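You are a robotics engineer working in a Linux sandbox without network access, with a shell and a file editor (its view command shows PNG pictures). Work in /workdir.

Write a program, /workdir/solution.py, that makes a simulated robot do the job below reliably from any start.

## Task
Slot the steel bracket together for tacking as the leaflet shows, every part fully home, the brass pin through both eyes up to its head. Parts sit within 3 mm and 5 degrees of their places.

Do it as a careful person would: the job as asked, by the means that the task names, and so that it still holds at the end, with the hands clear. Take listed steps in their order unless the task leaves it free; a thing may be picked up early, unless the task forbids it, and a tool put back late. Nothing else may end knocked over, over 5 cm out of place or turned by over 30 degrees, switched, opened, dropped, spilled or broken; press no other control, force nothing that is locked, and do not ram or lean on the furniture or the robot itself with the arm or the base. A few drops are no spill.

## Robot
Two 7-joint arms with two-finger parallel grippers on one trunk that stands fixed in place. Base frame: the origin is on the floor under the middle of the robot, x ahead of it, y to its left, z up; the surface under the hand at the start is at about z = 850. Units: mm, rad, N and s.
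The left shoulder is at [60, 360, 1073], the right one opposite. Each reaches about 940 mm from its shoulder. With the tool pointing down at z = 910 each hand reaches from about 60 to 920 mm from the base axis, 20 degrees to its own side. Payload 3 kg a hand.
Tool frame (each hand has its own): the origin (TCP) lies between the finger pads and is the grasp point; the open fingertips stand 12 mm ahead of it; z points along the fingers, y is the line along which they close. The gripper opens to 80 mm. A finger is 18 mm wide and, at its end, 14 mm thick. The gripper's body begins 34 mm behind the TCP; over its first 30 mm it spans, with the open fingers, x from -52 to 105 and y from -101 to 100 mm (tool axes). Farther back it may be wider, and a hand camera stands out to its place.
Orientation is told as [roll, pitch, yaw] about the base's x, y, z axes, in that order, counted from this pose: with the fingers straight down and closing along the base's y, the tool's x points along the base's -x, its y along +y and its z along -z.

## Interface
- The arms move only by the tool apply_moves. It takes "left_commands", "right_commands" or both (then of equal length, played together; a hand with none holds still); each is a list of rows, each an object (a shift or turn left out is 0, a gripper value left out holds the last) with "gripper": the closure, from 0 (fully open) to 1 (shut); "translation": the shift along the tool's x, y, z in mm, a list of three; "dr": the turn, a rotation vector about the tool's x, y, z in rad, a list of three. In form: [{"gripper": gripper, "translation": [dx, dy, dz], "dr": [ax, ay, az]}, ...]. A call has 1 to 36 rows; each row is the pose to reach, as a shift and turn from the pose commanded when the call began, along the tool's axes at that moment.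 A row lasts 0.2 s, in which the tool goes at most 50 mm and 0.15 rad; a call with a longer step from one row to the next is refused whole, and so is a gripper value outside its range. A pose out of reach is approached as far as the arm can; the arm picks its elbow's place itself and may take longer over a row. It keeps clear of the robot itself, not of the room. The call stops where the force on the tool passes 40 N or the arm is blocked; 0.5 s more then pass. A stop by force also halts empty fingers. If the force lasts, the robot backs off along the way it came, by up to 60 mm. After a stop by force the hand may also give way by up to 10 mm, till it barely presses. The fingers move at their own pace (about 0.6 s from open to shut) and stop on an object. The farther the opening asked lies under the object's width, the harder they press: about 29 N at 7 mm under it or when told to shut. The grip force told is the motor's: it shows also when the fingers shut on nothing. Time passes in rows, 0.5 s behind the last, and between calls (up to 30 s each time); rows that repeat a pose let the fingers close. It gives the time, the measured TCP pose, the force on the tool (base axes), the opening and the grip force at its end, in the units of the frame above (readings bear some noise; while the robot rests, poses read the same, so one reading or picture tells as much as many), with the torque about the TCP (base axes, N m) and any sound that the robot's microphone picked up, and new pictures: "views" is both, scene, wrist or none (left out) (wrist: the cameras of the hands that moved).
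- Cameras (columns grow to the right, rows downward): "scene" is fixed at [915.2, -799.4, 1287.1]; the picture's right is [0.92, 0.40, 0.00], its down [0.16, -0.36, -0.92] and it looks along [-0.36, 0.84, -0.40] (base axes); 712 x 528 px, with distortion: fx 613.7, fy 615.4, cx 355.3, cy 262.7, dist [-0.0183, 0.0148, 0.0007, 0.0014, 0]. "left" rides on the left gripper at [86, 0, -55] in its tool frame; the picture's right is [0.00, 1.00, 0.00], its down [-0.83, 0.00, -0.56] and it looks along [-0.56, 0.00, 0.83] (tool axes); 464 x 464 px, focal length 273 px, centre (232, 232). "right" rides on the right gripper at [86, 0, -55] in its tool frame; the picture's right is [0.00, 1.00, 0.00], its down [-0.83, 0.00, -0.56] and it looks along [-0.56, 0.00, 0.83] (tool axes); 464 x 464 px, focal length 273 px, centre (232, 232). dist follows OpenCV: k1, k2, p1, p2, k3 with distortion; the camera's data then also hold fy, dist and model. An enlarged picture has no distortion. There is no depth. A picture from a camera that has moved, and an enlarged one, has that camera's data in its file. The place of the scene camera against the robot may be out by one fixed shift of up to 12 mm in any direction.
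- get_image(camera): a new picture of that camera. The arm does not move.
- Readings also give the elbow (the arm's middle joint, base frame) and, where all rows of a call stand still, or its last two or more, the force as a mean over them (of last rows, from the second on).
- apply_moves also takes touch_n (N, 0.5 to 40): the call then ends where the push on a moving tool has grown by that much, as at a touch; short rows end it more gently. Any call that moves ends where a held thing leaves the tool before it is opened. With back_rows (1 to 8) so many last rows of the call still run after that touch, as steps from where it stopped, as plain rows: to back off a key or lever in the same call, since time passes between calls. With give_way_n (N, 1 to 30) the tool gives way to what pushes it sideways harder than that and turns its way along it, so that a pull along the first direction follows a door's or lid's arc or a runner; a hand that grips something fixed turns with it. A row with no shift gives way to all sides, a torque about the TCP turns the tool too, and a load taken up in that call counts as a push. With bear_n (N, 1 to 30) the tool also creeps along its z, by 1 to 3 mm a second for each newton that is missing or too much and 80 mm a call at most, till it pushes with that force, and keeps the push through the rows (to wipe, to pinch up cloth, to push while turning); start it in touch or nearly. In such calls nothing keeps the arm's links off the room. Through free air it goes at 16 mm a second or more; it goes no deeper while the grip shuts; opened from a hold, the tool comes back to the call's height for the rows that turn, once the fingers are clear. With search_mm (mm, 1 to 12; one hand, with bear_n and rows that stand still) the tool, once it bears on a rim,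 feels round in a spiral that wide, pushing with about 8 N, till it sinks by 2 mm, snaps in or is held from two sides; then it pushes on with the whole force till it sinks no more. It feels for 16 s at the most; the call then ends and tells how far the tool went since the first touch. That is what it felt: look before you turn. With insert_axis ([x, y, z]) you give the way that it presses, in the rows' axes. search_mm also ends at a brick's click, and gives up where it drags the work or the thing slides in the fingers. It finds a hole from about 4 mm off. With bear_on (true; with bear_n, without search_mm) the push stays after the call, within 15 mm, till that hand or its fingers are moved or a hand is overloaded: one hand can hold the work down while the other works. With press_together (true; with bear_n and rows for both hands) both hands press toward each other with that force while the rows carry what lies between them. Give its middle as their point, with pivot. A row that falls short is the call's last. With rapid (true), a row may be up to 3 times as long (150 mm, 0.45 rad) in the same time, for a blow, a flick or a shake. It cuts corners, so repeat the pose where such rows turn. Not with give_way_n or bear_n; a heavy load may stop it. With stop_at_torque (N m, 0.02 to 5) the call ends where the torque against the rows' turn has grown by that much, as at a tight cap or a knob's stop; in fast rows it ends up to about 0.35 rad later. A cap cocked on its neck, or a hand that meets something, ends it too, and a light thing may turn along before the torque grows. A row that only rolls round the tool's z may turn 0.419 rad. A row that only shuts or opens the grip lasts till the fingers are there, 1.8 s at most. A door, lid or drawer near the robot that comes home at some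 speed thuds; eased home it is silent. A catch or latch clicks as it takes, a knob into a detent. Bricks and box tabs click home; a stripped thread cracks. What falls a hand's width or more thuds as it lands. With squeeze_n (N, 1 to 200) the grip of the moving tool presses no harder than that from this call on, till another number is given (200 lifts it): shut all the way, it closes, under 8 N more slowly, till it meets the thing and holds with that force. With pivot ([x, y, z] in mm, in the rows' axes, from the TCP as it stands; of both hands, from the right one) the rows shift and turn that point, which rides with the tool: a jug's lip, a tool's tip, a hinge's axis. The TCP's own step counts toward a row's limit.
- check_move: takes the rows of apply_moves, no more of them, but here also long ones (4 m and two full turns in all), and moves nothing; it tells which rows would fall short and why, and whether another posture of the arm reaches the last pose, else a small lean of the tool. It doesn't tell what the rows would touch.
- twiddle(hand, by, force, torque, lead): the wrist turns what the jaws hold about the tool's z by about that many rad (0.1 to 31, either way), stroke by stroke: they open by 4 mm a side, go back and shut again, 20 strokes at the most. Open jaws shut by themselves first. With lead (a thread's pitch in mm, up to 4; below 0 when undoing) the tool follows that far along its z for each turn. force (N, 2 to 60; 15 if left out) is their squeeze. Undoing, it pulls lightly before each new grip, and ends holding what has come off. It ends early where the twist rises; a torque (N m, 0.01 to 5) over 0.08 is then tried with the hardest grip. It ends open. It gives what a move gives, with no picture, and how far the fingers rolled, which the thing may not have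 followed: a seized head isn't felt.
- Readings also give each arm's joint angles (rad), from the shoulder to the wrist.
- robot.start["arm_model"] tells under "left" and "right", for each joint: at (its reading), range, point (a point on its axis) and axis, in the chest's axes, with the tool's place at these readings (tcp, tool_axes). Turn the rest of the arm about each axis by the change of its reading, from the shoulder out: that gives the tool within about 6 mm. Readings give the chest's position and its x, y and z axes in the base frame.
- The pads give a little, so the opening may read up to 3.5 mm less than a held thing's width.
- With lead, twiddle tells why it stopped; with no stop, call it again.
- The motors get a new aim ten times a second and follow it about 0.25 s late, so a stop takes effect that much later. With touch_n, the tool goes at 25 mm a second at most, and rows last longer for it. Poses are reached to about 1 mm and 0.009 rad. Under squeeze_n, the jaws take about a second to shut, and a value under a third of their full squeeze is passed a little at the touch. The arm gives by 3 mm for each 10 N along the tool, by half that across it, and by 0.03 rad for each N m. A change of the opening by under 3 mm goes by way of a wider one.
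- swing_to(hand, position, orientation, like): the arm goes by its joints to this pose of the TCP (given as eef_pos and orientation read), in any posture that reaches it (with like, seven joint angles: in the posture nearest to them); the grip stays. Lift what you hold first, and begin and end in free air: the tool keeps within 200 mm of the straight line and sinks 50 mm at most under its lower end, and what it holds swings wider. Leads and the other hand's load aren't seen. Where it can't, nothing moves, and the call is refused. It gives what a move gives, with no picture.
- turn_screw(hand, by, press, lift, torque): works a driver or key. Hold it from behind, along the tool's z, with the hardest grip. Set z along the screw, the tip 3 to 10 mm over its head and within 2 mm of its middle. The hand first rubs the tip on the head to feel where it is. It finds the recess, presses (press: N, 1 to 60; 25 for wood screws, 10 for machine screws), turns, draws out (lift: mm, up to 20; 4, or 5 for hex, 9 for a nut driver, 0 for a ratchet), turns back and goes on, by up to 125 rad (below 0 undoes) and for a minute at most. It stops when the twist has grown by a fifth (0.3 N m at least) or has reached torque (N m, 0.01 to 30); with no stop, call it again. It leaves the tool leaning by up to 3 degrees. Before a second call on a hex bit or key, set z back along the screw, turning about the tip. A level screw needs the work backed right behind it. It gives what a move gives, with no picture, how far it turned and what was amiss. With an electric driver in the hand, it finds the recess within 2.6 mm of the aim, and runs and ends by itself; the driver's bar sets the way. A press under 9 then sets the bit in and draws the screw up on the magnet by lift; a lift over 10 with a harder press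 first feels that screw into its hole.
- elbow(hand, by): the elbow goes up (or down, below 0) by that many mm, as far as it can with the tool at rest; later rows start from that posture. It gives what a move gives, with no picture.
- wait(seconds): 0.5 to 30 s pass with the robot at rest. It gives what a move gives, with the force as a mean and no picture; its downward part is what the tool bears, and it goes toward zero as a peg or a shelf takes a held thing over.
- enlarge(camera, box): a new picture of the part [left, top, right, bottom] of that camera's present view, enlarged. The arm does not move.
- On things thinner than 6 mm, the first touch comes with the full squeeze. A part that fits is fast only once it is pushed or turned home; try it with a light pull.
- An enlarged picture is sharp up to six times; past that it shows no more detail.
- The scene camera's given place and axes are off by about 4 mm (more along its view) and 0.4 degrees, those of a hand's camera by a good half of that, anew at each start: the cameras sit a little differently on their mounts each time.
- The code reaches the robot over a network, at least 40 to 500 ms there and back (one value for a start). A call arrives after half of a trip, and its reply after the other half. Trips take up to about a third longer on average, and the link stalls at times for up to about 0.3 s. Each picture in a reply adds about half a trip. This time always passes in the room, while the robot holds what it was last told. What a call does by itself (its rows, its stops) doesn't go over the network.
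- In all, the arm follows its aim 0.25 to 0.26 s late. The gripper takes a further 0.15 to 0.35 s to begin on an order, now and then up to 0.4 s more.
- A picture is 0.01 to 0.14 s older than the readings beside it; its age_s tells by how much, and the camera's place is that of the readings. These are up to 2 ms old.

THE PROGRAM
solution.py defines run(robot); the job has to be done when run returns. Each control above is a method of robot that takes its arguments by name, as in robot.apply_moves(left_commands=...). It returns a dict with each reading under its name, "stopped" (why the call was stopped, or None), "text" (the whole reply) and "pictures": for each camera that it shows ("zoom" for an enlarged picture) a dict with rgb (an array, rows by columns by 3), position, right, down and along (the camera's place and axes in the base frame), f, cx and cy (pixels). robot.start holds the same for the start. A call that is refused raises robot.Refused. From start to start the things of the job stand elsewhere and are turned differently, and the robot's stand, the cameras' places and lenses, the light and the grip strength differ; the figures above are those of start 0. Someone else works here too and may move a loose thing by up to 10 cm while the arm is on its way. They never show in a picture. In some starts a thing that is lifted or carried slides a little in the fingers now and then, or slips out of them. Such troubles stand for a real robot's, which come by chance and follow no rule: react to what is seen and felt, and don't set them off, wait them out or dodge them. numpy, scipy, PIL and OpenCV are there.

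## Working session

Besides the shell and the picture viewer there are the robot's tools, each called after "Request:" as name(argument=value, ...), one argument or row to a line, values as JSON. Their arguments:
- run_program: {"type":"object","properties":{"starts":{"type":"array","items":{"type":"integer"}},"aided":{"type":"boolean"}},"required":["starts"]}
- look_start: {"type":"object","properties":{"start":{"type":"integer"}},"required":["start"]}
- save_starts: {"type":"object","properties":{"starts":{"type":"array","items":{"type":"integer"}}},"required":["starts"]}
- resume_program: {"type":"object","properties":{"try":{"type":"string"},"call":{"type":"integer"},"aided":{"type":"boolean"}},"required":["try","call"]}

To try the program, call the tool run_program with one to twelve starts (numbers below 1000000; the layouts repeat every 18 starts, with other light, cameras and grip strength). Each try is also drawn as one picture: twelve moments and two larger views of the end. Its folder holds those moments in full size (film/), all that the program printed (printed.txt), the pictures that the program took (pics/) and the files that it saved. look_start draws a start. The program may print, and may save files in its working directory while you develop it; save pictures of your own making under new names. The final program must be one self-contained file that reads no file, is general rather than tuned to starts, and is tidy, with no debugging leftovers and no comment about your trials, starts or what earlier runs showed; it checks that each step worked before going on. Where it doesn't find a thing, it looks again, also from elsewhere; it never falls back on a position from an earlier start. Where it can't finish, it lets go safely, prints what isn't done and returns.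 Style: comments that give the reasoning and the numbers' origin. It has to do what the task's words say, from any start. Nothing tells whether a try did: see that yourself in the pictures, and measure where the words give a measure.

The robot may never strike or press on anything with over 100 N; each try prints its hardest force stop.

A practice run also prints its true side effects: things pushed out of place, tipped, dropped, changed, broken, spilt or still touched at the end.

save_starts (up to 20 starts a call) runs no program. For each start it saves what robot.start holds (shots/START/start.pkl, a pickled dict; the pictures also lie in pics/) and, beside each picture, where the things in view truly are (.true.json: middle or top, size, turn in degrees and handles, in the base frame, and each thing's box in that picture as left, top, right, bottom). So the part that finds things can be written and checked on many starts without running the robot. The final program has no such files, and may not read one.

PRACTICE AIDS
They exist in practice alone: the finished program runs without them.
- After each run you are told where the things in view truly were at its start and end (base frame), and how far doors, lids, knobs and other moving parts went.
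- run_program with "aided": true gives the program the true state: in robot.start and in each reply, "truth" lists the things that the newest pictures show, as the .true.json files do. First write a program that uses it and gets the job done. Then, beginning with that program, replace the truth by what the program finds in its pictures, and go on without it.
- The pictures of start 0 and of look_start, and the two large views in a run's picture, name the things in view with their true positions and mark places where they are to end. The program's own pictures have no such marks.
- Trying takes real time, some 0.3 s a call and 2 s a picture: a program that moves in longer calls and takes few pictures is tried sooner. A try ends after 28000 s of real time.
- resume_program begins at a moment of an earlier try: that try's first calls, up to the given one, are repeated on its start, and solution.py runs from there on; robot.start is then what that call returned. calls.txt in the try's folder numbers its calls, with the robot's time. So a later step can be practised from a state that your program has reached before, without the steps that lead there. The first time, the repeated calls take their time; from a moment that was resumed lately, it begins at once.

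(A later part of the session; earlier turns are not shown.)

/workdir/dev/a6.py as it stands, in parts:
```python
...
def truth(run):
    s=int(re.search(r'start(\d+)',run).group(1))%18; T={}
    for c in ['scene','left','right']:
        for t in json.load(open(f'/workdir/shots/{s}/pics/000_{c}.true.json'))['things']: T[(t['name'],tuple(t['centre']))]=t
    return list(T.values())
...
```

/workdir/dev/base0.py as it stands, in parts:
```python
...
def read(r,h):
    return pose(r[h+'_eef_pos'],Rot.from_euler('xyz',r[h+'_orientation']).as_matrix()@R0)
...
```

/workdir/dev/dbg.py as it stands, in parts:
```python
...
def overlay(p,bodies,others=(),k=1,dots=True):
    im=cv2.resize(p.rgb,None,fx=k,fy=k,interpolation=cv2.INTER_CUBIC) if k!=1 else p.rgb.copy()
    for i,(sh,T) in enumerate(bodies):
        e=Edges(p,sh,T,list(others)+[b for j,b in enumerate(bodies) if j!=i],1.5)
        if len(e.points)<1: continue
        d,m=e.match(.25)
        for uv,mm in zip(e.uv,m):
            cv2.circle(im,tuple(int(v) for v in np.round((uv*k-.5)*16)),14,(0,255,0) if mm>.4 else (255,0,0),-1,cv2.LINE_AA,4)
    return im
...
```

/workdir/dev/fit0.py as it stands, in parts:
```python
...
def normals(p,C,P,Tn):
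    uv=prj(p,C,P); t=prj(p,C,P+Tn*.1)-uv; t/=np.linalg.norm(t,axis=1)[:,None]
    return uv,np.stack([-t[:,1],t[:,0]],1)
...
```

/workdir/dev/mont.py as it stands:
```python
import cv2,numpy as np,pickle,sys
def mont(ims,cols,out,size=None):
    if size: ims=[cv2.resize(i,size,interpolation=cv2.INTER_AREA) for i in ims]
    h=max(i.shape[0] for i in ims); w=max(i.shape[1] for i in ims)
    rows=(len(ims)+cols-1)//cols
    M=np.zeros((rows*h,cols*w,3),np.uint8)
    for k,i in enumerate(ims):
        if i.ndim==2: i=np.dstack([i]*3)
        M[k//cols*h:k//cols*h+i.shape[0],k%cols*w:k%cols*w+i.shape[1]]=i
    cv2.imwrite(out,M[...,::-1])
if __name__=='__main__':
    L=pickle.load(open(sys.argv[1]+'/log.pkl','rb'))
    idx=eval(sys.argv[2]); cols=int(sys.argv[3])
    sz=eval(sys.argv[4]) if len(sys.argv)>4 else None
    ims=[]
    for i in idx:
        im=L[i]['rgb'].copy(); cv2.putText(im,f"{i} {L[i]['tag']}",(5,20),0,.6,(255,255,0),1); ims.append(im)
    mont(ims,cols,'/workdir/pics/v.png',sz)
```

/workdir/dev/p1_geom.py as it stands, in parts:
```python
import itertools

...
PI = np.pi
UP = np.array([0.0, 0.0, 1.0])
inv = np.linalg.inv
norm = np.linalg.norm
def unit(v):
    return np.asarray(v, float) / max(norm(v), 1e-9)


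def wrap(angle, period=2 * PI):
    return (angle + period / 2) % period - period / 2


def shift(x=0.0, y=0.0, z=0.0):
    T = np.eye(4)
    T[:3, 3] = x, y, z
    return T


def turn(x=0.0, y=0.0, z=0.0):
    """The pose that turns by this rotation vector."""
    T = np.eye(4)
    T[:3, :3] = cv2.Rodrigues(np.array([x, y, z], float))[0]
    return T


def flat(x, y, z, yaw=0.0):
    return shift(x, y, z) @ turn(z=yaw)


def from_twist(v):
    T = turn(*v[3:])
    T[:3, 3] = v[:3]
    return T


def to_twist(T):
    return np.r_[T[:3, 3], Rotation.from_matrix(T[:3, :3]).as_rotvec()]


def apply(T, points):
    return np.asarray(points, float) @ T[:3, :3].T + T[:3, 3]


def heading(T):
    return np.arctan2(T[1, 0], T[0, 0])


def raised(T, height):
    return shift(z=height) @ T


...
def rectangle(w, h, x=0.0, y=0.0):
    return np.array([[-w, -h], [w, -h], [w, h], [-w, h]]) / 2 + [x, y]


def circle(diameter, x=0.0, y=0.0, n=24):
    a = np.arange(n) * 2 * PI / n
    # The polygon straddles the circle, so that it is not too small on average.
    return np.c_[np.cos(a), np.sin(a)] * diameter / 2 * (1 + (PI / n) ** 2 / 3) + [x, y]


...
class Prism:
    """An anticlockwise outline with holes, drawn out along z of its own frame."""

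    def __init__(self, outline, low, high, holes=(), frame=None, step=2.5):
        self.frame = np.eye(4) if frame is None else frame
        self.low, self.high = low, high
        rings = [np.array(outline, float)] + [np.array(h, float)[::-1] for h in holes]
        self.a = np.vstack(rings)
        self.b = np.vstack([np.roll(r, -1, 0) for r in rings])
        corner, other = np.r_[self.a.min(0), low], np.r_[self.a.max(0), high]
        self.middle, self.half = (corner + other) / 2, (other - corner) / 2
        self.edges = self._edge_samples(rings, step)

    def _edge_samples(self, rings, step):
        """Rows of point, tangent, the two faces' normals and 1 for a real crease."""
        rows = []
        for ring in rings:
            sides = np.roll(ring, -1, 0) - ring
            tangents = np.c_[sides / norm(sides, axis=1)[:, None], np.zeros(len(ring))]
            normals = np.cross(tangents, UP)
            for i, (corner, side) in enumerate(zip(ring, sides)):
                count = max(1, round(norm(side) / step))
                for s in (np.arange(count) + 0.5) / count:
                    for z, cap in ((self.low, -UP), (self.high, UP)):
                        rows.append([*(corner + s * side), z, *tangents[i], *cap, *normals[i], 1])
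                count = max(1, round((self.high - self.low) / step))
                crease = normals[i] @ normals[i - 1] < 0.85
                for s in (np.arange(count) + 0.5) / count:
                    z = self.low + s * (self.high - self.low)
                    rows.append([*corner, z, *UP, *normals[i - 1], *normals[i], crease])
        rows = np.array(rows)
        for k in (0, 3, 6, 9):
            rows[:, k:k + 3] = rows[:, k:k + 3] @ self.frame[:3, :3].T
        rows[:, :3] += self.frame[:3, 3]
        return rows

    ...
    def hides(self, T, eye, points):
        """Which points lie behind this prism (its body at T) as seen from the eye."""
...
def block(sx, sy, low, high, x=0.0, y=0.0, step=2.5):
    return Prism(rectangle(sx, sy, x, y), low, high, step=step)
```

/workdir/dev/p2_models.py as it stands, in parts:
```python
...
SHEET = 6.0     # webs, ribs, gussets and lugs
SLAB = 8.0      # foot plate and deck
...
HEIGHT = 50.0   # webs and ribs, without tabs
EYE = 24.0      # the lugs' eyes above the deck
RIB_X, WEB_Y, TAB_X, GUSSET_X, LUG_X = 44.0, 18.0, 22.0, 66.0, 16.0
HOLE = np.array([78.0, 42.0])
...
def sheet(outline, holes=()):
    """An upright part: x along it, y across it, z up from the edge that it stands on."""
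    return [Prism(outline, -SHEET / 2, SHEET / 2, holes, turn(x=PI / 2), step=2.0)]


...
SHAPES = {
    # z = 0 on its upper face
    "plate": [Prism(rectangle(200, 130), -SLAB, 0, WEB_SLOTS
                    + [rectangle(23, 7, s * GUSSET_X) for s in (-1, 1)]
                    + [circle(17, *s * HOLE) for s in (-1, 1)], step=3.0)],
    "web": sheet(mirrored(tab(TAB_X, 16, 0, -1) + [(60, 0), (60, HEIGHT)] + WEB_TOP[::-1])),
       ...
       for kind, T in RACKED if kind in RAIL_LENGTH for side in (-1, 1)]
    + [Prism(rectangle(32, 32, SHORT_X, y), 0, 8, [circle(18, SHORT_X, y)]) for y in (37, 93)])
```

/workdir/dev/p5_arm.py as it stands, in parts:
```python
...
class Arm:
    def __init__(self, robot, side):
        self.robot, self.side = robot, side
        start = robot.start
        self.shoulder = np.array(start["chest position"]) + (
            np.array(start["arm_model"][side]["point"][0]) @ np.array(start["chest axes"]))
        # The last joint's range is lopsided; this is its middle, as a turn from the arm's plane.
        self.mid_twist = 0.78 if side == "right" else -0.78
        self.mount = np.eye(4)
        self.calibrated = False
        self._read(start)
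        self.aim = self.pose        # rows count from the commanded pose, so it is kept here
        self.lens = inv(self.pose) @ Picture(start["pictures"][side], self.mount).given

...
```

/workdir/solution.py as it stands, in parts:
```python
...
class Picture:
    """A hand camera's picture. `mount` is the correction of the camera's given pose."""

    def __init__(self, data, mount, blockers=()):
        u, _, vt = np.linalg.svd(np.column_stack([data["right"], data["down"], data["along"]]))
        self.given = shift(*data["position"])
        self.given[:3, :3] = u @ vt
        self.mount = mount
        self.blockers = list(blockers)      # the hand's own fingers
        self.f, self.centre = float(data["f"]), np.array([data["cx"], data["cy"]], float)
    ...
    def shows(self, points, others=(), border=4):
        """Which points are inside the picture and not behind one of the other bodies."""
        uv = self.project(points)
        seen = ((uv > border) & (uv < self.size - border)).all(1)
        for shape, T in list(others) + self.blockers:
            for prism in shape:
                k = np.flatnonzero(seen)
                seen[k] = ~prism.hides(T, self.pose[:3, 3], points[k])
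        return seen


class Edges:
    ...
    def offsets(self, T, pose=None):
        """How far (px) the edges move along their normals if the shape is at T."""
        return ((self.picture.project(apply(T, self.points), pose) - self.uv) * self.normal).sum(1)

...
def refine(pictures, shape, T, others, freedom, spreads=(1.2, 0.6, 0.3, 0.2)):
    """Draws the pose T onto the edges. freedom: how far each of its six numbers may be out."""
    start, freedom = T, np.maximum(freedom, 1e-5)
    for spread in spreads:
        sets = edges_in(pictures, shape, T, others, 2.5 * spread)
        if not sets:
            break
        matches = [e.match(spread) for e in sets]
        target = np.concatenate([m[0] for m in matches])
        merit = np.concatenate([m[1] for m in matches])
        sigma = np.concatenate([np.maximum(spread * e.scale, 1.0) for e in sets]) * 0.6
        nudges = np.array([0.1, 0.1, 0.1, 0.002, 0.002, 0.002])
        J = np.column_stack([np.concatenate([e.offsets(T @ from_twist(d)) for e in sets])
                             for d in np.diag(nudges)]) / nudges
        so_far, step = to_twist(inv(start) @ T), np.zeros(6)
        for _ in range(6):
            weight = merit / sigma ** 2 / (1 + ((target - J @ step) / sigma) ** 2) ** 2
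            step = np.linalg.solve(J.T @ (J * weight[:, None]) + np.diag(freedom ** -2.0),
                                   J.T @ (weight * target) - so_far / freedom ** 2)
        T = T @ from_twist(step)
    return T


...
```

View /workdir/pics/v.png

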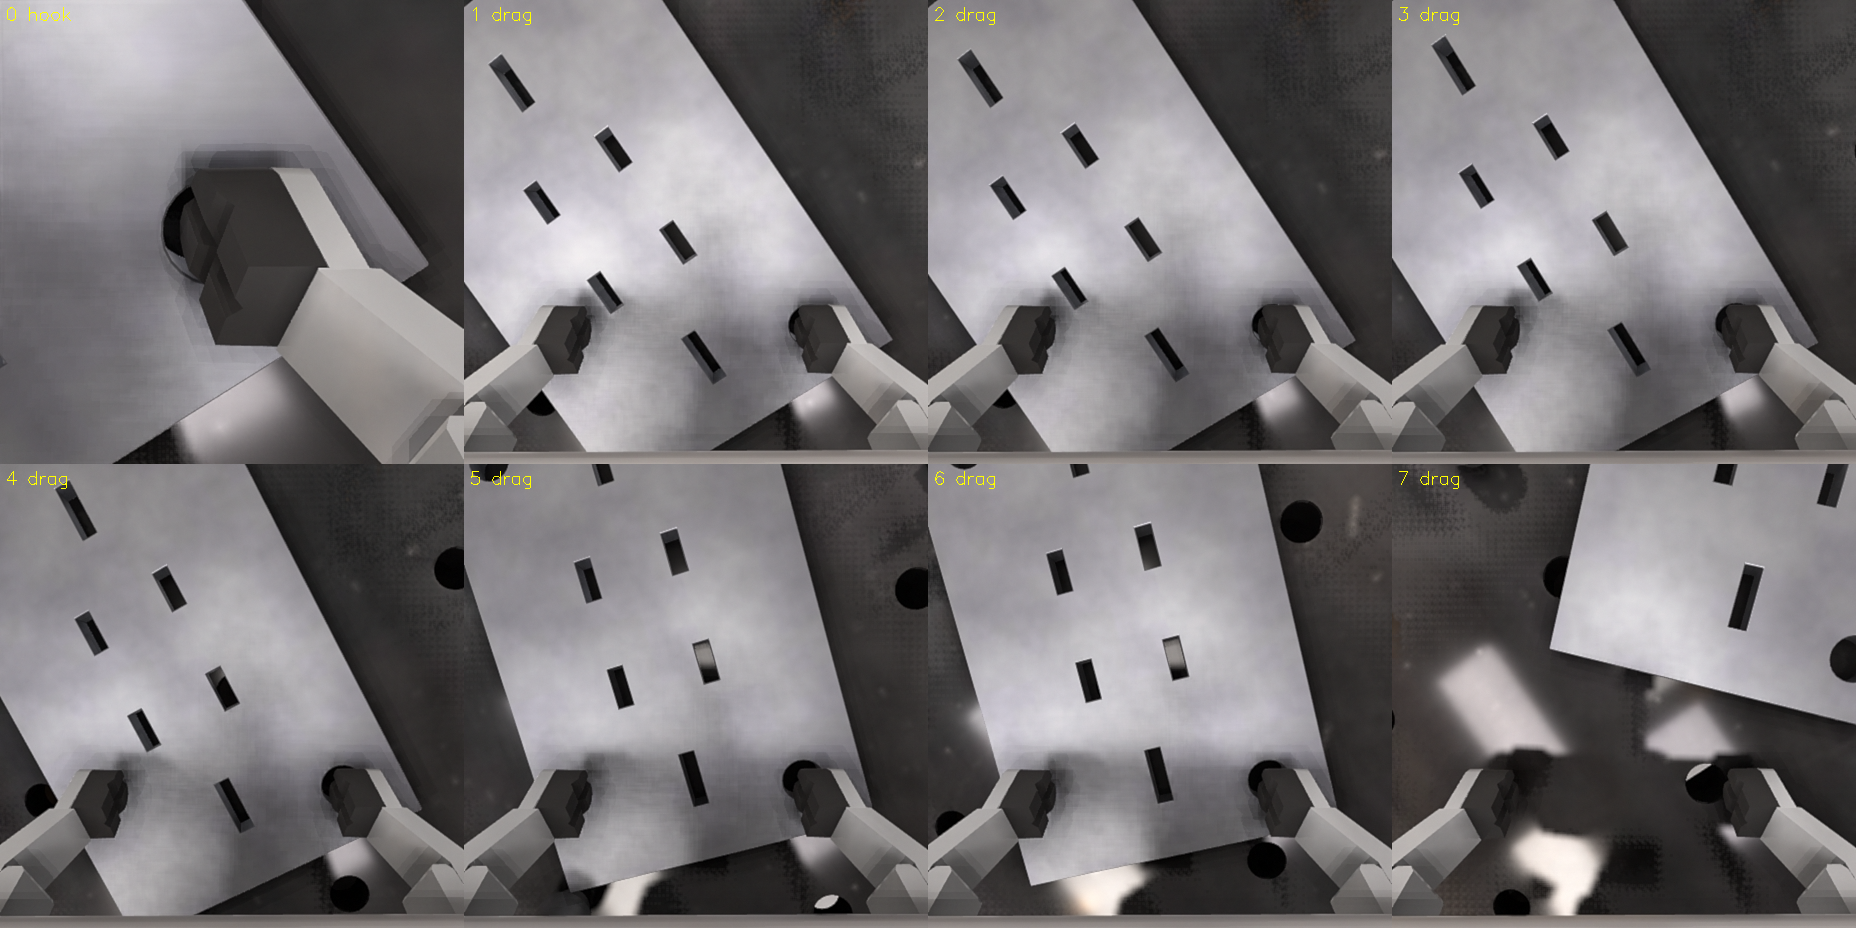

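```bash
cd /workdir/dev; cat > p3_vision.py <<'E'
# ---------------------------------------------------------------------------
# Vision: the edges of a solid are drawn into the pictures, and its pose is
# moved until they lie on the pictures' edges. A "body" is a shape and its pose.
# ---------------------------------------------------------------------------
def edge_field(image):
    """Each pixel's edge as a vector at twice its angle (so that the sign of the
    contrast drops out), of length near 1 on the crest of any clear edge."""
    xx = yy = xy = 0
    # Steel against wood differs more in hue than in brightness.
    for channel in (image.mean(2), 1.5 * (image[..., 0] - image[..., 2])):
        gx, gy = (cv2.Sobel(channel, cv2.CV_32F, *d, scale=1 / 8) for d in ((1, 0), (0, 1)))
        xx, yy, xy = xx + gx * gx, yy + gy * gy, xy + gx * gy
    energy = xx + yy + 1e-6
    noise = max(0.35 ** 2, float(np.percentile(energy, 40)))
    crest = energy / cv2.dilate(energy, np.ones((3, 3), np.uint8))
    return np.dstack([xx - yy, 2 * xy]) * (crest / (energy + 25 * noise))[..., None]


def doubled(normals):
    return np.c_[normals[:, 0] ** 2 - normals[:, 1] ** 2, 2 * normals[:, 0] * normals[:, 1]]


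class Picture:
    """A hand camera's picture. `mount` is the correction of the camera's given pose."""

    def __init__(self, data, mount):
        u, _, vt = np.linalg.svd(np.column_stack([data["right"], data["down"], data["along"]]))
        self.given = shift(*data["position"])
        self.given[:3, :3] = u @ vt
        self.mount = mount
        self.blockers = []      # the hand's own fingers
        self.f, self.centre = float(data["f"]), np.array([data["cx"], data["cy"]], float)
        self.rgb = np.asarray(data["rgb"])
        self.size = np.array(self.rgb.shape[1::-1])
        # The square root evens out the contrast of dark and light areas.
        self.image = cv2.GaussianBlur(16 * np.sqrt(self.rgb.astype(np.float32) + 4), (0, 0), 0.7)

    @property
    def pose(self):
        return self.given @ self.mount

    @functools.cached_property
    def field(self):
        return edge_field(self.image)

    def project(self, points, pose=None):
        p = apply(inv(self.pose if pose is None else pose), points)
        return self.centre + self.f * p[..., :2] / np.maximum(p[..., 2:], 1.0)

    def sample(self, uv, image=None):
        uv = uv.astype(np.float32) - 0.5     # pixel centres lie at half numbers
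        return cv2.remap(self.image if image is None else image, uv[..., 0], uv[..., 1],
                         cv2.INTER_LINEAR, borderMode=cv2.BORDER_REPLICATE)

    def shows(self, points, others=(), border=4):
        """Which points are inside the picture and not behind one of the other bodies."""
        uv, eye = self.project(points), self.pose[:3, 3]
        seen = ((uv > border) & (uv < self.size - border)).all(1)
        for shape, T in list(others) + self.blockers:
            for prism in shape:
                k = np.flatnonzero(seen)
                seen[k] = ~prism.hides(T, eye, points[k])
        return seen


class Edges:
    """The edges of a shape that one picture should show, as points with normals."""

    def __init__(self, picture, shape, T, others):
        self.picture = picture
        rows = np.vstack([prism.edges for prism in shape])
        to_eye = apply(inv(T), picture.pose[:3, 3]) - rows[:, :3]
        front1 = (rows[:, 6:9] * to_eye).sum(1) > 0
        front2 = (rows[:, 9:12] * to_eye).sum(1) > 0
        keep = (front1 != front2) | (front1 & (rows[:, 12] > 0))
        # An edge seen end on has no direction in the picture.
        keep &= np.abs((rows[:, 3:6] * to_eye).sum(1)) < 0.97 * norm(to_eye, axis=1)
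        rows = rows[keep]
        lifted = apply(T, rows[:, :3] + 0.15 * (rows[:, 6:9] + rows[:, 9:12]))
        rows = rows[picture.shows(lifted, [(shape, T)] + list(others))]
        self.points = rows[:, :3]
        self.uv = picture.project(apply(T, self.points))
        along = picture.project(apply(T, self.points + 0.2 * rows[:, 3:6])) - self.uv
        length = norm(along, axis=1)[:, None] + 1e-9
        self.normal = along[:, ::-1] / length * [-1, 1]
        self.stride = along / length * np.clip(length * 2, 0.6, 3)
        self.scale = picture.f / apply(inv(picture.pose) @ T, self.points)[:, 2]    # px a mm

    def offsets(self, T, pose=None):
        """How far (px) the edges move along their normals if the shape is at T."""
        return ((self.picture.project(apply(T, self.points), pose) - self.uv) * self.normal).sum(1)

    def match(self, spread):
        """The picture's edge within about `spread` mm of each point: its offset (px) and merit."""
        sigma = np.maximum(spread * self.scale, 1.2)[:, None]
        reach = int(np.clip(2.5 * np.median(sigma) + 3, 7, 60))
        steps = np.arange(-2 * reach - 1, 2 * reach + 2) / 2
        line = self.uv[:, None] + steps[:, None] * self.normal[:, None]
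        colour = np.mean([self.picture.sample(line + k * self.stride[:, None])
                          for k in (-2, -1, 0, 1, 2)], 0)
        change, steps = colour[:, 2:] - colour[:, :-2], steps[1:-1]
        g = np.hypot(change.mean(2), 1.5 * (change[..., 0] - change[..., 2]))
        noise = max(0.35, float(np.percentile(g, 30)))
        peak = np.zeros(g.shape, bool)
        peak[:, 1:-1] = (g[:, 1:-1] >= g[:, :-2]) & (g[:, 1:-1] > g[:, 2:])
        merit = peak * g ** 2 / (g ** 2 + (5 * noise) ** 2) * np.exp(-0.5 * (steps / sigma) ** 2)
        # A ripple on the flank of a stronger edge does not count.
        merit *= (g / (cv2.dilate(g, np.ones((1, 7), np.uint8)) + 1e-6)) ** 2
        rows, k = np.arange(len(g)), np.clip(merit.argmax(1), 1, g.shape[1] - 2)
        before, at, after = g[rows, k - 1], g[rows, k], g[rows, k + 1]
        fine = 0.25 * (before - after) / np.minimum(before - 2 * at + after, -1e-6)
        return steps[k] + np.clip(fine, -0.5, 0.5), merit[rows, k]


def edges_in(pictures, shape, T, others):
    found = [Edges(p, shape, T, others) for p in pictures]
    return [e for e in found if len(e.points) >= 4]


def search(pictures, shape, T, others, spans, step):
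    """The best pose on a grid around T, and its mean edge score.

    spans: how far each of its six numbers may be out; step: the grid's width in mm.
    """
    radius = max(norm(prism.edges[:, :3], axis=1).max() for prism in shape)
    steps = [step] * 3 + [1.5 * step / radius] * 3
    axes = [np.arange(-round(s / d), round(s / d) + 1) * d for s, d in zip(spans, steps)]
    twists = np.stack(np.meshgrid(*axes), -1).reshape(-1, 6)
    poses = np.tile(np.eye(4), (len(twists), 1, 1))
    poses[:, :3, :3] = Rotation.from_rotvec(twists[:, 3:]).as_matrix()
    poses[:, :3, 3] = twists[:, :3]
    poses = T @ poses
    total, count = np.zeros(len(poses)), 1
    for e in edges_in(pictures, shape, T, others):
        picture, thin = e.picture, 1 + len(e.points) * len(poses) // 2_000_000
        sigma = max(0.7, 0.5 * step * np.median(e.scale))
        field = cv2.GaussianBlur(picture.field, (0, 0), sigma) * np.hypot(1, 1.4 * sigma)
        seen = (inv(picture.pose) @ poses).astype(np.float32)
        p = e.points[::thin].astype(np.float32) @ seen[:, :3, :3].transpose(0, 2, 1) + seen[:, None, :3, 3]
        uv = picture.centre.astype(np.float32) + picture.f * p[..., :2] / np.maximum(p[..., 2:], 1)
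        u, v = (np.clip(uv[..., k], 0, picture.size[k] - 1).astype(np.int32) for k in (0, 1))
        total += thin * np.einsum("pnk,nk->p", field[v, u], doubled(e.normal[::thin]))
        count += len(e.points)
    best = np.argmax(total - 1e-6 * norm(twists / steps, axis=1))
    return poses[best], total[best] / count


def refine(pictures, shape, T, others, freedom, spreads=(1.0, 0.5, 0.3, 0.2)):
    """Draws the pose T onto the edges. freedom: how far each of its six numbers may be out."""
    start, freedom = T, np.maximum(freedom, 1e-5)
    for spread in spreads:
        sets = edges_in(pictures, shape, T, others)
        if not sets:
            break
        target, merit = np.concatenate([e.match(spread) for e in sets], axis=1)
        sigma = np.concatenate([np.maximum(spread * e.scale, 1.0) for e in sets]) * 0.6
        nudges = np.array([0.1, 0.1, 0.1, 0.002, 0.002, 0.002])
        J = np.column_stack([np.concatenate([e.offsets(T @ from_twist(d)) for e in sets])
                             for d in np.diag(nudges)]) / nudges
        so_far, step = to_twist(inv(start) @ T), np.zeros(6)
        for _ in range(6):
            weight = merit / sigma ** 2 / (1 + ((target - J @ step) / sigma) ** 2) ** 2
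            step = np.linalg.solve(J.T @ (J * weight[:, None]) + np.diag(freedom ** -2.0),
                                   J.T @ (weight * target) - so_far / freedom ** 2)
        T = T @ from_twist(step)
    return T


def support(pictures, shape, T, others):
    """The share of the shape's edges in view that the pictures confirm."""
    merits = [e.match(0.3)[1] for e in edges_in(pictures, shape, T, others)]
    # The constant keeps a handful of chance edges from counting as a find.
    return sum(m.sum() for m in merits) / (10 + sum(len(m) for m in merits))


def fit(pictures, shape, T, others, spans, slack=(0.3, 0.3, 0.3, 0.001, 0.001, 0.001)):
    """The pose within the spans of T that suits the pictures best, and its support."""
    spans = np.array(spans, float)
    step = max(0.8, spans[:3].max() / 8)
    T = search(pictures, shape, T, others, spans, step)[0]
    if step > 1.3:
        T = search(pictures, shape, T, others, spans / 4, step / 2)[0]
    T = refine(pictures, shape, T, others, np.maximum(spans / 2, slack))
    return T, support(pictures, shape, T, others)


def solve_mount(pictures, T, others):
    """The camera's true seat on the hand, from pictures of the plate (near T) from all sides."""
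    shape, found = SHAPES["plate"], []
    for picture in pictures:
        own, quality = fit([picture], shape, T, others, (9, 9, 0, 0, 0, 0.03), (5, 5, 5, 0.02, 0.02, 0.02))
        if quality > FOUND:
            edges = Edges(picture, shape, own, others)
            found.append((edges, *edges.match(0.2)))
    if len(found) < 2:
        return None
    # The task puts the mount's error at 2 to 3 mm and 0.25 degrees; the plate lies on the table.
    expected = np.array([20, 20, 0.2, 0.1, 2, 2, 2, 0.004, 0.004, 0.004])

    def residuals(v):
        return np.concatenate([v / expected] + [
            (e.offsets(T @ flat(*v[:4]), e.picture.given @ from_twist(v[4:])) - at) * np.sqrt(merit)
            for e, at, merit in found])
    v = least_squares(residuals, np.zeros(10), loss="soft_l1", f_scale=0.4, x_scale=expected).x
    return from_twist(v[4:]), T @ flat(*v[:4])


E
sed -i 's/^import itertools$/import functools\nimport itertools/' p1_geom.py
python3 - <<'E'
s=open('/workdir/dev/p1_geom.py').read()
s=s.replace("count = max(1, round((self.high - self.low) / step))","count = max(1, round((self.high - self.low) / across))")
s=s.replace("def _edge_samples(self, rings, step):","def _edge_samples(self, rings, step, across):")
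s=s.replace("self.edges = self._edge_samples(rings, step)","self.edges = self._edge_samples(rings, step, across or step)")
s=s.replace("frame=None, step=2.5):","frame=None, step=2.5, across=None):")
open('/workdir/dev/p1_geom.py','w').write(s)
s=open('/workdir/dev/p2_models.py').read()
s=s.replace("holes, turn(x=PI / 2), step=2.0)]","holes, turn(x=PI / 2), step=2.0, across=1.0)]")
open('/workdir/dev/p2_models.py','w').write(s)
s=open('/workdir/dev/dbg.py').read()
s=s.replace("if j!=i],1.5)","if j!=i])")
open('/workdir/dev/dbg.py','w').write(s)
E
cat > a12.py <<'E'
from dbg import *
from a6 import truth
import time
FOUND=.3
import builtins
for run in ['003_start0','006_start4','008_start13','009_start13']:
  L=pickle.load(open('../runs/'+run+'/log.pkl','rb'))
  M=np.eye(4)
  P=[Picture(p,M) for p in L if p['tag']=='cal']
  t=[t for t in truth(run) if 'foot' in t['name']][0]
  T=flat(*t['centre'][:2],858,np.radians(t['yaw'])); sh=SHAPES['plate']
  solve_mount.__globals__['FOUND']=.3
  t0=time.time(); m,T2=solve_mount(P,T,[]); print(run,to_twist(m),to_twist(inv(T)@T2),time.time()-t0)
  M[:]=m
  for p in P:
      t0=time.time();t,q=fit([p],sh,T2@flat(3,-2,0,.02),[],(6,6,0,0,0,.04),(.3,.3,2,.001,.001,.001)); print('   ',to_twist(inv(T2)@t),q,time.time()-t0)
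E
python3 a12.py
```

```text
003_start0 [ 1.633 -1.261  2.496  0.003  0.001  0.001] [-0.474 -1.195 -0.732  0.     0.     0.004] 1.4468443393707275
    [-0.092  0.07   0.318  0.     0.001 -0.   ] 0.8576672254036701 0.2131798267364502
    [ 0.004 -0.114  0.04  -0.     0.     0.   ] 0.8244395639139578 0.1816551685333252
    [-0.136  0.121  0.113  0.    -0.     0.   ] 0.8261574494377567 0.18431591987609863
    [ 0.018 -0.044  0.061  0.     0.    -0.   ] 0.838790093331709 0.16312646865844727
    [-0.045 -0.005  0.051  0.     0.001  0.   ] 0.836086337009383 0.1643819808959961
    [ 0.156 -0.117  0.252  0.    -0.    -0.   ] 0.8180293648087427 0.19431281089782715
006_start4 [-1.387  0.339  3.155  0.    -0.     0.   ] [ 0.658  1.077 -0.579  0.     0.     0.004] 0.6732780933380127
    [-0.117 -0.046  0.486 -0.     0.    -0.001] 0.7897943394013025 0.1501314640045166
    [ 0.008  0.187  0.294 -0.001 -0.     0.   ] 0.7347245841078427 0.2050952911376953
    [-0.004  0.06  -0.211 -0.001  0.    -0.003] 0.7768170639675529 0.1528003215789795
    [-0.167  0.049 -0.217  0.     0.     0.003] 0.7692182875427733 0.14804720878601074
008_start13 [-0.226  1.414  0.333  0.003  0.007 -0.002] [ 0.595  0.157 -2.331  0.     0.     0.008] 0.927743673324585
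    [ 0.187  0.251 -0.451 -0.     0.     0.001] 0.8429905647556155 0.23866677284240723
    [-0.212 -0.006 -0.222 -0.     0.     0.001] 0.8439488613578926 0.2345447540283203
    [ 0.063  0.234  0.56  -0.    -0.    -0.001] 0.8143535561232889 0.19644522666931152
    [ 0.02   0.098  0.445  0.     0.    -0.001] 0.8681196204476395 0.17419767379760742
    [ 0.104 -0.051 -0.045 -0.     0.    -0.   ] 0.8641898602747766 0.1952202320098877
009_start13 [ 0.327  1.544 -0.922  0.001  0.006 -0.003] [ 1.05  -0.112 -0.92   0.     0.     0.009] 0.8193633556365967
    [-0.042  0.161 -0.222  0.001 -0.     0.001] 0.8376029691693218 0.15535783767700195
    [ 0.019 -0.005 -0.14   0.001 -0.    -0.   ] 0.846310768034767 0.19278740882873535
    [ 0.103  0.284  0.866 -0.     0.001 -0.001] 0.821753217466921 0.19487905502319336
    [ 0.114 -0.015  0.042  0.     0.    -0.   ] 0.8630763644207877 0.1531355381011963
    [ 0.017 -0.047 -0.339 -0.     0.    -0.   ] 0.8671424820921443 0.14911866188049316
```

```bash
cd /workdir/dev; python3 - <<'E'
s=open('p3_vision.py').read()
s=s.replace('''    # The task puts the mount's error at 2 to 3 mm and 0.25 degrees; the plate lies on the table.
    expected = np.array([20, 20, 0.2, 0.1, 2, 2, 2, 0.004, 0.004, 0.004])

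    def residuals(v):
        return np.concatenate([v / expected] + [
            (e.offsets(T @ flat(*v[:4]), e.picture.given @ from_twist(v[4:])) - at) * np.sqrt(merit)
            for e, at, merit in found])
    v = least_squares(residuals, np.zeros(10), loss="soft_l1", f_scale=0.4, x_scale=expected).x
    return from_twist(v[4:]), T @ flat(*v[:4])
''','''    # Unknowns: the plate's x, y and yaw, and the mount, which the task puts at 2 to 3 mm
    # and a quarter of a degree out.
    expected = np.array([20, 20, 0.1, 2, 2, 2, 0.004, 0.004, 0.004])

    def plate(v):
        return T @ flat(v[0], v[1], 0, v[2])

    def residuals(v):
        return np.concatenate([v / expected] + [
            (e.offsets(plate(v), e.picture.given @ from_twist(v[3:])) - at) * np.sqrt(merit)
            for e, at, merit in found])
    v = least_squares(residuals, np.zeros(9), loss="soft_l1", f_scale=0.4, x_scale=expected).x
    return from_twist(v[3:]), plate(v)
''')
s=s.replace('''# ---------------------------------------------------------------------------
def edge_field''','''# ---------------------------------------------------------------------------
FOUND = 0.38    # support: a true pose has 0.5 to 0.9 of its edges confirmed, a false one under 0.3


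def edge_field''')
open('p3_vision.py','w').write(s)
E
python3 a12.py | grep -v "^  "
```

```text
003_start0 [ 1.735 -0.512  1.866  0.005  0.001  0.002] [-0.45  -1.197  0.     0.     0.     0.004] 1.2325611114501953
006_start4 [-1.212  0.483  2.596  0.    -0.    -0.001] [0.648 1.208 0.    0.    0.    0.005] 0.7159438133239746
008_start13 [ 0.304  3.2   -2.002  0.004  0.006 -0.001] [ 1.346 -0.281  0.     0.     0.     0.008] 0.864478349685669
009_start13 [ 0.494  2.173 -1.823  0.002  0.005 -0.004] [ 1.341 -0.283  0.     0.     0.     0.009] 1.0182263851165771
```

```bash
cd /workdir/dev; python3 - <<'E'
s=open('p2_models.py').read()
s+='''# The leaflet is an A3 sheet that leans back by 27 degrees; its frame is in the middle of
# its foot line, with y toward its back.
LEAFLET_FACE = turn(x=PI / 2 - 0.47)
SHAPES["leaflet"] = [Prism(rectangle(420, 297, 0, 148.5), -2, 0, frame=LEAFLET_FACE, step=8.0)]

# The leaflet's steps: each kind of part with its seats in the plate's frame. The
# bracket looks the same after half a turn, so the pin may go in from either end.
HALF_TURNS = [turn(), turn(z=PI)]
SEATS = {
    "web": [half @ shift(y=WEB_Y) for half in HALF_TURNS],
    "rib": [flat(x, 0, 0, PI / 2) for x in (0, RIB_X, -RIB_X)],
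    "gusset": [half @ shift(GUSSET_X) for half in HALF_TURNS],
    "boss": [half @ shift(*HOLE) for half in HALF_TURNS],
    "deck": [shift(z=HEIGHT)],
    "lug": [flat(x, 0, HEIGHT + SLAB, PI / 2) for x in (LUG_X, -LUG_X)],
    "pin": [half @ shift(-LUG_X - SHEET / 2, 0, HEIGHT + SLAB + EYE) for half in HALF_TURNS],
}
COUNT = {"web": 2, "rib": 3, "gusset": 2, "boss": 2, "deck": 1, "lug": 2, "pin": 1}
# The turns after which a part fits its seat again.
SYMMETRIES = {kind: HALF_TURNS for kind in ("web", "rib", "deck", "lug")}
SYMMETRIES.update(gusset=[turn()], pin=[turn()], boss=[turn(z=k * PI / 12) for k in range(24)])


class Thing:
    def __init__(self, kind, T):
        self.kind, self.shape, self.T = kind, SHAPES[kind], T
        self.seat = None        # one of SEATS, once it is home
        self.edges = np.vstack([prism.edges[:, :3] for prism in self.shape])

    @property
    def body(self):
        return self.shape, self.T

    @property
    def points(self):
        return apply(self.T, self.edges)

    @property
    def place(self):
        return self.T[:3, 3]


'''
open('p2_models.py','w').write(s.replace('for y in (37, 93)])\n\n\n','for y in (37, 93)])\n'))
E
cat > p5_arm.py <<'E'
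# ---------------------------------------------------------------------------
# The arms.
# ---------------------------------------------------------------------------
DOWN = np.diag([-1.0, 1.0, -1.0, 1.0])     # the tool at orientation [0, 0, 0]
FULL_GAP = 80.0
TIP = 12.0              # fingertips ahead of the TCP
STRETCH = 692.0         # shoulder to wrist: check_move finds the arm stretched at 695


def tool_down(x, y, z, yaw, lean=(0.0, 0.0)):
    """A tool pose. lean: the way that the fingers point off the vertical, its length in rad."""
    return shift(x, y, z) @ turn(lean[1], -lean[0]) @ turn(z=yaw) @ DOWN


@functools.lru_cache(maxsize=None)
def fingers(gap):
    """Both fingers in the tool frame: the pad, and the shank that slants outward behind it."""
    side = [(0, TIP), (0, -7), (9, -22), (9, -35), (26, -35), (26, -22), (14.5, -7), (14.5, TIP)]
    outline = np.array(side, float) + [gap / 2, 0]
    frame = np.array([[0, 0, 1, 0], [1, 0, 0, 0], [0, 1, 0, 0], [0, 0, 0, 1.0]])
    return [Prism(outline, -9, 9, frame=half @ frame, step=4.0) for half in HALF_TURNS]


# The rest of the hand, from the task's figures and side views: the body, the
# box on its back, the camera on its stalk, and the round flange.
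HAND = [
    Prism([(19, -34), (-19, -34), (-27, -75), (-32, -130), (32, -130), (27, -75)], -101, 101,
          frame=turn(x=PI / 2), step=8.0),
    block(26, 36, -82, -45, x=-40, step=8.0),
    Prism([(96, -50), (73, -67), (28, -88), (28, -100), (85, -87), (109, -70)], -14, 14,
          frame=turn(x=PI / 2), step=8.0),
    Prism(circle(110, n=12), -200, -105, step=25.0)]


class Trouble(Exception):
    """A step did not work; the message says how."""


class Arm:
    def __init__(self, robot, side):
        self.robot, self.side = robot, side
        start = robot.start
        self.shoulder = np.array(start["chest position"]) + (
            np.array(start["arm_model"][side]["point"][0]) @ np.array(start["chest axes"]))
        # The last joint's range is lopsided; this is its middle, as a turn from the arm's plane.
        self.mid_twist = 0.78 if side == "right" else -0.78
        self.mount = np.eye(4)
        self.calibrated = False
        self.part = None        # the thing in the fingers
        self.grip = None        # and its pose in the tool frame
        self._read(start)
        self.aim = self.pose    # rows count from the commanded pose, so it is kept here
        self.lens = inv(self.pose) @ Picture(start["pictures"][side], self.mount).given

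    def _read(self, reply):
        def get(name):
            return reply[f"{self.side}_{name}"]
        self.pose = shift(*get("eef_pos"))
        self.pose[:3, :3] = Rotation.from_euler("xyz", get("orientation")).as_matrix()
        self.pose = self.pose @ DOWN
        self.force = np.array(reply.get(f"{self.side}_mean force", get("wrist_force")), float)
        self.gap = float(get("finger_gap"))
        if self.part:
            self.part.T = self.pose @ self.grip

    # -- reach ---------------------------------------------------------------
    def posture(self, T):
        """Wrist point, forearm direction, mm of stretch to spare, rad of twist to spare.

        Lengths are those of arm_model: upper arm 327, forearm 393, the wrist
        point 207 behind the TCP and 88 to the side. The elbow is taken to be up.
        """
        z = T[:3, 2]
        behind = T[:3, 3] - 207 * z
        wrist = behind - 88 * unit((behind - self.shoulder) * [1, 1, 0])
        for _ in range(2):
            span = norm(wrist - self.shoulder)
            out = (wrist - self.shoulder) / span
            bend = np.arccos(np.clip((393 ** 2 + span ** 2 - 327 ** 2) / (2 * 393 * span), -1, 1))
            forearm = np.cos(bend + 0.21) * out - np.sin(bend + 0.21) * unit(UP - out[2] * out)
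            link = unit(forearm - (forearm @ z) * z)
            wrist = behind - 88 * link
        twist = np.arctan2(-link @ T[:3, 1], -link @ T[:3, 0])
        span = norm(wrist - self.shoulder)
        # Near the robot's own trunk, or with the tool in line with the forearm, it moves badly.
        cramped = min(span - 280, 600 * (0.96 - forearm @ z))
        return wrist, forearm, min(STRETCH - span, cramped), 2.65 - abs(wrap(twist - self.mid_twist))

    def reaches(self, *poses):
        return all(min(self.posture(T)[2:]) >= 0 for T in poses)

    def bearing(self, point):
        """The angle of the level direction from the shoulder to the point."""
        return np.arctan2(point[1] - self.shoulder[1], point[0] - self.shoulder[0])

    def distance(self, points):
        return norm(np.asarray(points)[..., :2] - self.shoulder[:2], axis=-1)

    def drawn_in(self, T):
        """The pose, moved toward the shoulder as far as the arm's length asks."""
        for _ in range(3):
            wrist = self.posture(T)[0]
            excess = norm(wrist - self.shoulder) - STRETCH
            if excess <= 0:
                break
            T = shift(*-(excess + 1) * level(self.bearing(wrist))) @ T
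        return T

    def coordinates(self, T):
        """Position, yaw and lean, with the yaw counted so that it never crosses the joint's stop."""
        z = T[:3, 2]
        lean = unit(z[:2]) * np.arccos(np.clip(-z[2], -1, 1))
        yaw = heading(inv(turn(lean[1], -lean[0])) @ T @ DOWN)
        middle = self.bearing(T[:3, 3] - 207 * z) + self.mid_twist
        return np.r_[T[:3, 3], middle + wrap(yaw - middle), lean]

    # -- moving --------------------------------------------------------------
    def play(self, poses, gap=None, pressing=False, **options):
        """One call through these poses. Returns why it was stopped, or None."""
        rows = []
        for T in poses:
            twist = to_twist(inv(self.aim) @ T)
            rows.append({"translation": twist[:3].tolist(), "dr": twist[3:].tolist()})
        if gap is not None:
            rows[0]["gripper"] = float(np.clip(1 - gap / FULL_GAP, 0, 1))
        reply = self.robot.apply_moves(**{f"{self.side}_commands": rows}, **options)
        self._read(reply)
        self.reply = reply
        # The motors' aim moves in steps of 1 mm and 0.009 rad. Small differences are those
        # steps and are averaged; after a stop or a large difference the reading is the aim,
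        # unless the arm is being made to give.
        error = to_twist(inv(poses[-1]) @ self.pose)
        share = np.full(6, 0.25)
        if pressing and not reply["stopped"]:
            share[:] = 0
        elif norm(error[3:]) > 0.015:
            share[:] = 1
        elif reply["stopped"] or "bear_n" in options or norm(error[:3]) > 2:
            share[:3] = 1
        self.aim = poses[-1] @ from_twist(share * error)
        return reply["stopped"]

    def path(self, waypoints, step):
        """Poses through the waypoints, with a gentle start and end to each leg."""
        poses, here = [], self.coordinates(self.aim)
        for T in waypoints:
            there = self.coordinates(T)
            d = there - here
            length = max(norm(d[:3]) / step, norm(d[3:]) / 0.13)
            count = int(np.ceil(length + 1)) if length > 0.5 else 1
            speeds = np.ones(count)
            speeds[[0, -1]] = 0.5
            for s in np.cumsum(speeds) / speeds.sum():
                c = here + s * d
                poses.append(tool_down(*c[:4], c[4:]))
            here = there
        return poses

    def move(self, *waypoints, step=40.0, rest=0, gap=None, **options):
        """Moves through the waypoints; `rest` more rows let the arm settle."""
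        poses = self.path(waypoints, step)
        poses = [self.drawn_in(T) if step > 30 else T for T in poses[:-1]] + poses[-1:] * (1 + rest)
        for k in range(0, len(poses), 36):
            stopped = self.play(poses[k:k + 36], gap, **options)
            if stopped:
                return stopped
            if norm(self.pose[:3, 3] - poses[k:k + 36][-1][:3, 3]) > 15:
                return "the arm fell short"
        return None

    def set_gap(self, gap):
        self.play([self.aim], gap)

    # -- looking -------------------------------------------------------------
    def picture(self, points=None):
        """A new picture; with points, enlarged as far as keeps them all in it."""
        whole = self.robot.start["pictures"][self.side]
        size, box = len(whole["rgb"]), None
        if points is not None:
            p = apply(inv(self.pose @ self.lens @ self.mount), points)
            uv = np.clip(size / 2 + whole["f"] * p[:, :2] / np.maximum(p[:, 2:], 1), 0, size)
            side = int(np.clip(np.ptp(uv, axis=0).max() + 24, size / 6, size))
            corner = np.clip((uv.min(0) + uv.max(0) - side) / 2, 0, size - side).astype(int)
            if side < 0.9 * size:
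                box = [int(v) for v in (*corner, *(corner + side))]
        if box:
            data = self.robot.enlarge(camera=self.side, box=box)["pictures"]["zoom"]
        else:
            data = self.robot.get_image(camera=self.side)["pictures"][self.side]
        picture = Picture(data, self.mount)
        # The camera's given place is finer and later than the last reading of the pose.
        self.pose = picture.tool = picture.given @ inv(self.lens)
        picture.blockers = [(fingers(round(self.gap)) + HAND[:1], self.pose)]
        if self.part:
            self.part.T = self.pose @ self.grip
        return picture

    def facing(self, point, distance, yaw, lean):
        """The tool pose that has the point in the middle of the picture."""
        R = tool_down(0, 0, 0, yaw, lean)
        return shift(*(point - apply(R @ self.lens, [0, 0, distance]))) @ R


E
python3 - <<'E'
s=open('/workdir/dev/p1_geom.py').read()
s=s.replace('''def raised(T, height):''','''def level(angle):
    return np.array([np.cos(angle), np.sin(angle), 0.0])


def raised(T, height):''')
open('/workdir/dev/p1_geom.py','w').write(s)
E
tail -c 1500 p2_models.py | head -30
```

```text
[Prism(rectangle(420, 297, 0, 148.5), -2, 0, frame=LEAFLET_FACE, step=8.0)]

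# The leaflet's steps: each kind of part with its seats in the plate's frame. The
# bracket looks the same after half a turn, so the pin may go in from either end.
HALF_TURNS = [turn(), turn(z=PI)]
SEATS = {
    "web": [half @ shift(y=WEB_Y) for half in HALF_TURNS],
    "rib": [flat(x, 0, 0, PI / 2) for x in (0, RIB_X, -RIB_X)],
    "gusset": [half @ shift(GUSSET_X) for half in HALF_TURNS],
    "boss": [half @ shift(*HOLE) for half in HALF_TURNS],
    "deck": [shift(z=HEIGHT)],
    "lug": [flat(x, 0, HEIGHT + SLAB, PI / 2) for x in (LUG_X, -LUG_X)],
    "pin": [half @ shift(-LUG_X - SHEET / 2, 0, HEIGHT + SLAB + EYE) for half in HALF_TURNS],
}
COUNT = {"web": 2, "rib": 3, "gusset": 2, "boss": 2, "deck": 1, "lug": 2, "pin": 1}
# The turns after which a part fits its seat again.
SYMMETRIES = {kind: HALF_TURNS for kind in ("web", "rib", "deck", "lug")}
SYMMETRIES.update(gusset=[turn()], pin=[turn()], boss=[turn(z=k * PI / 12) for k in range(24)])


class Thing:
    def __init__(self, kind, T):
        self.kind, self.shape, self.T = kind, SHAPES[kind], T
        self.seat = None        # one of SEATS, once it is home
        self.edges = np.vstack([prism.edges[:, :3] for prism in self.shape])

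    @property
    def body(self):
        return self.shape, self.T
```

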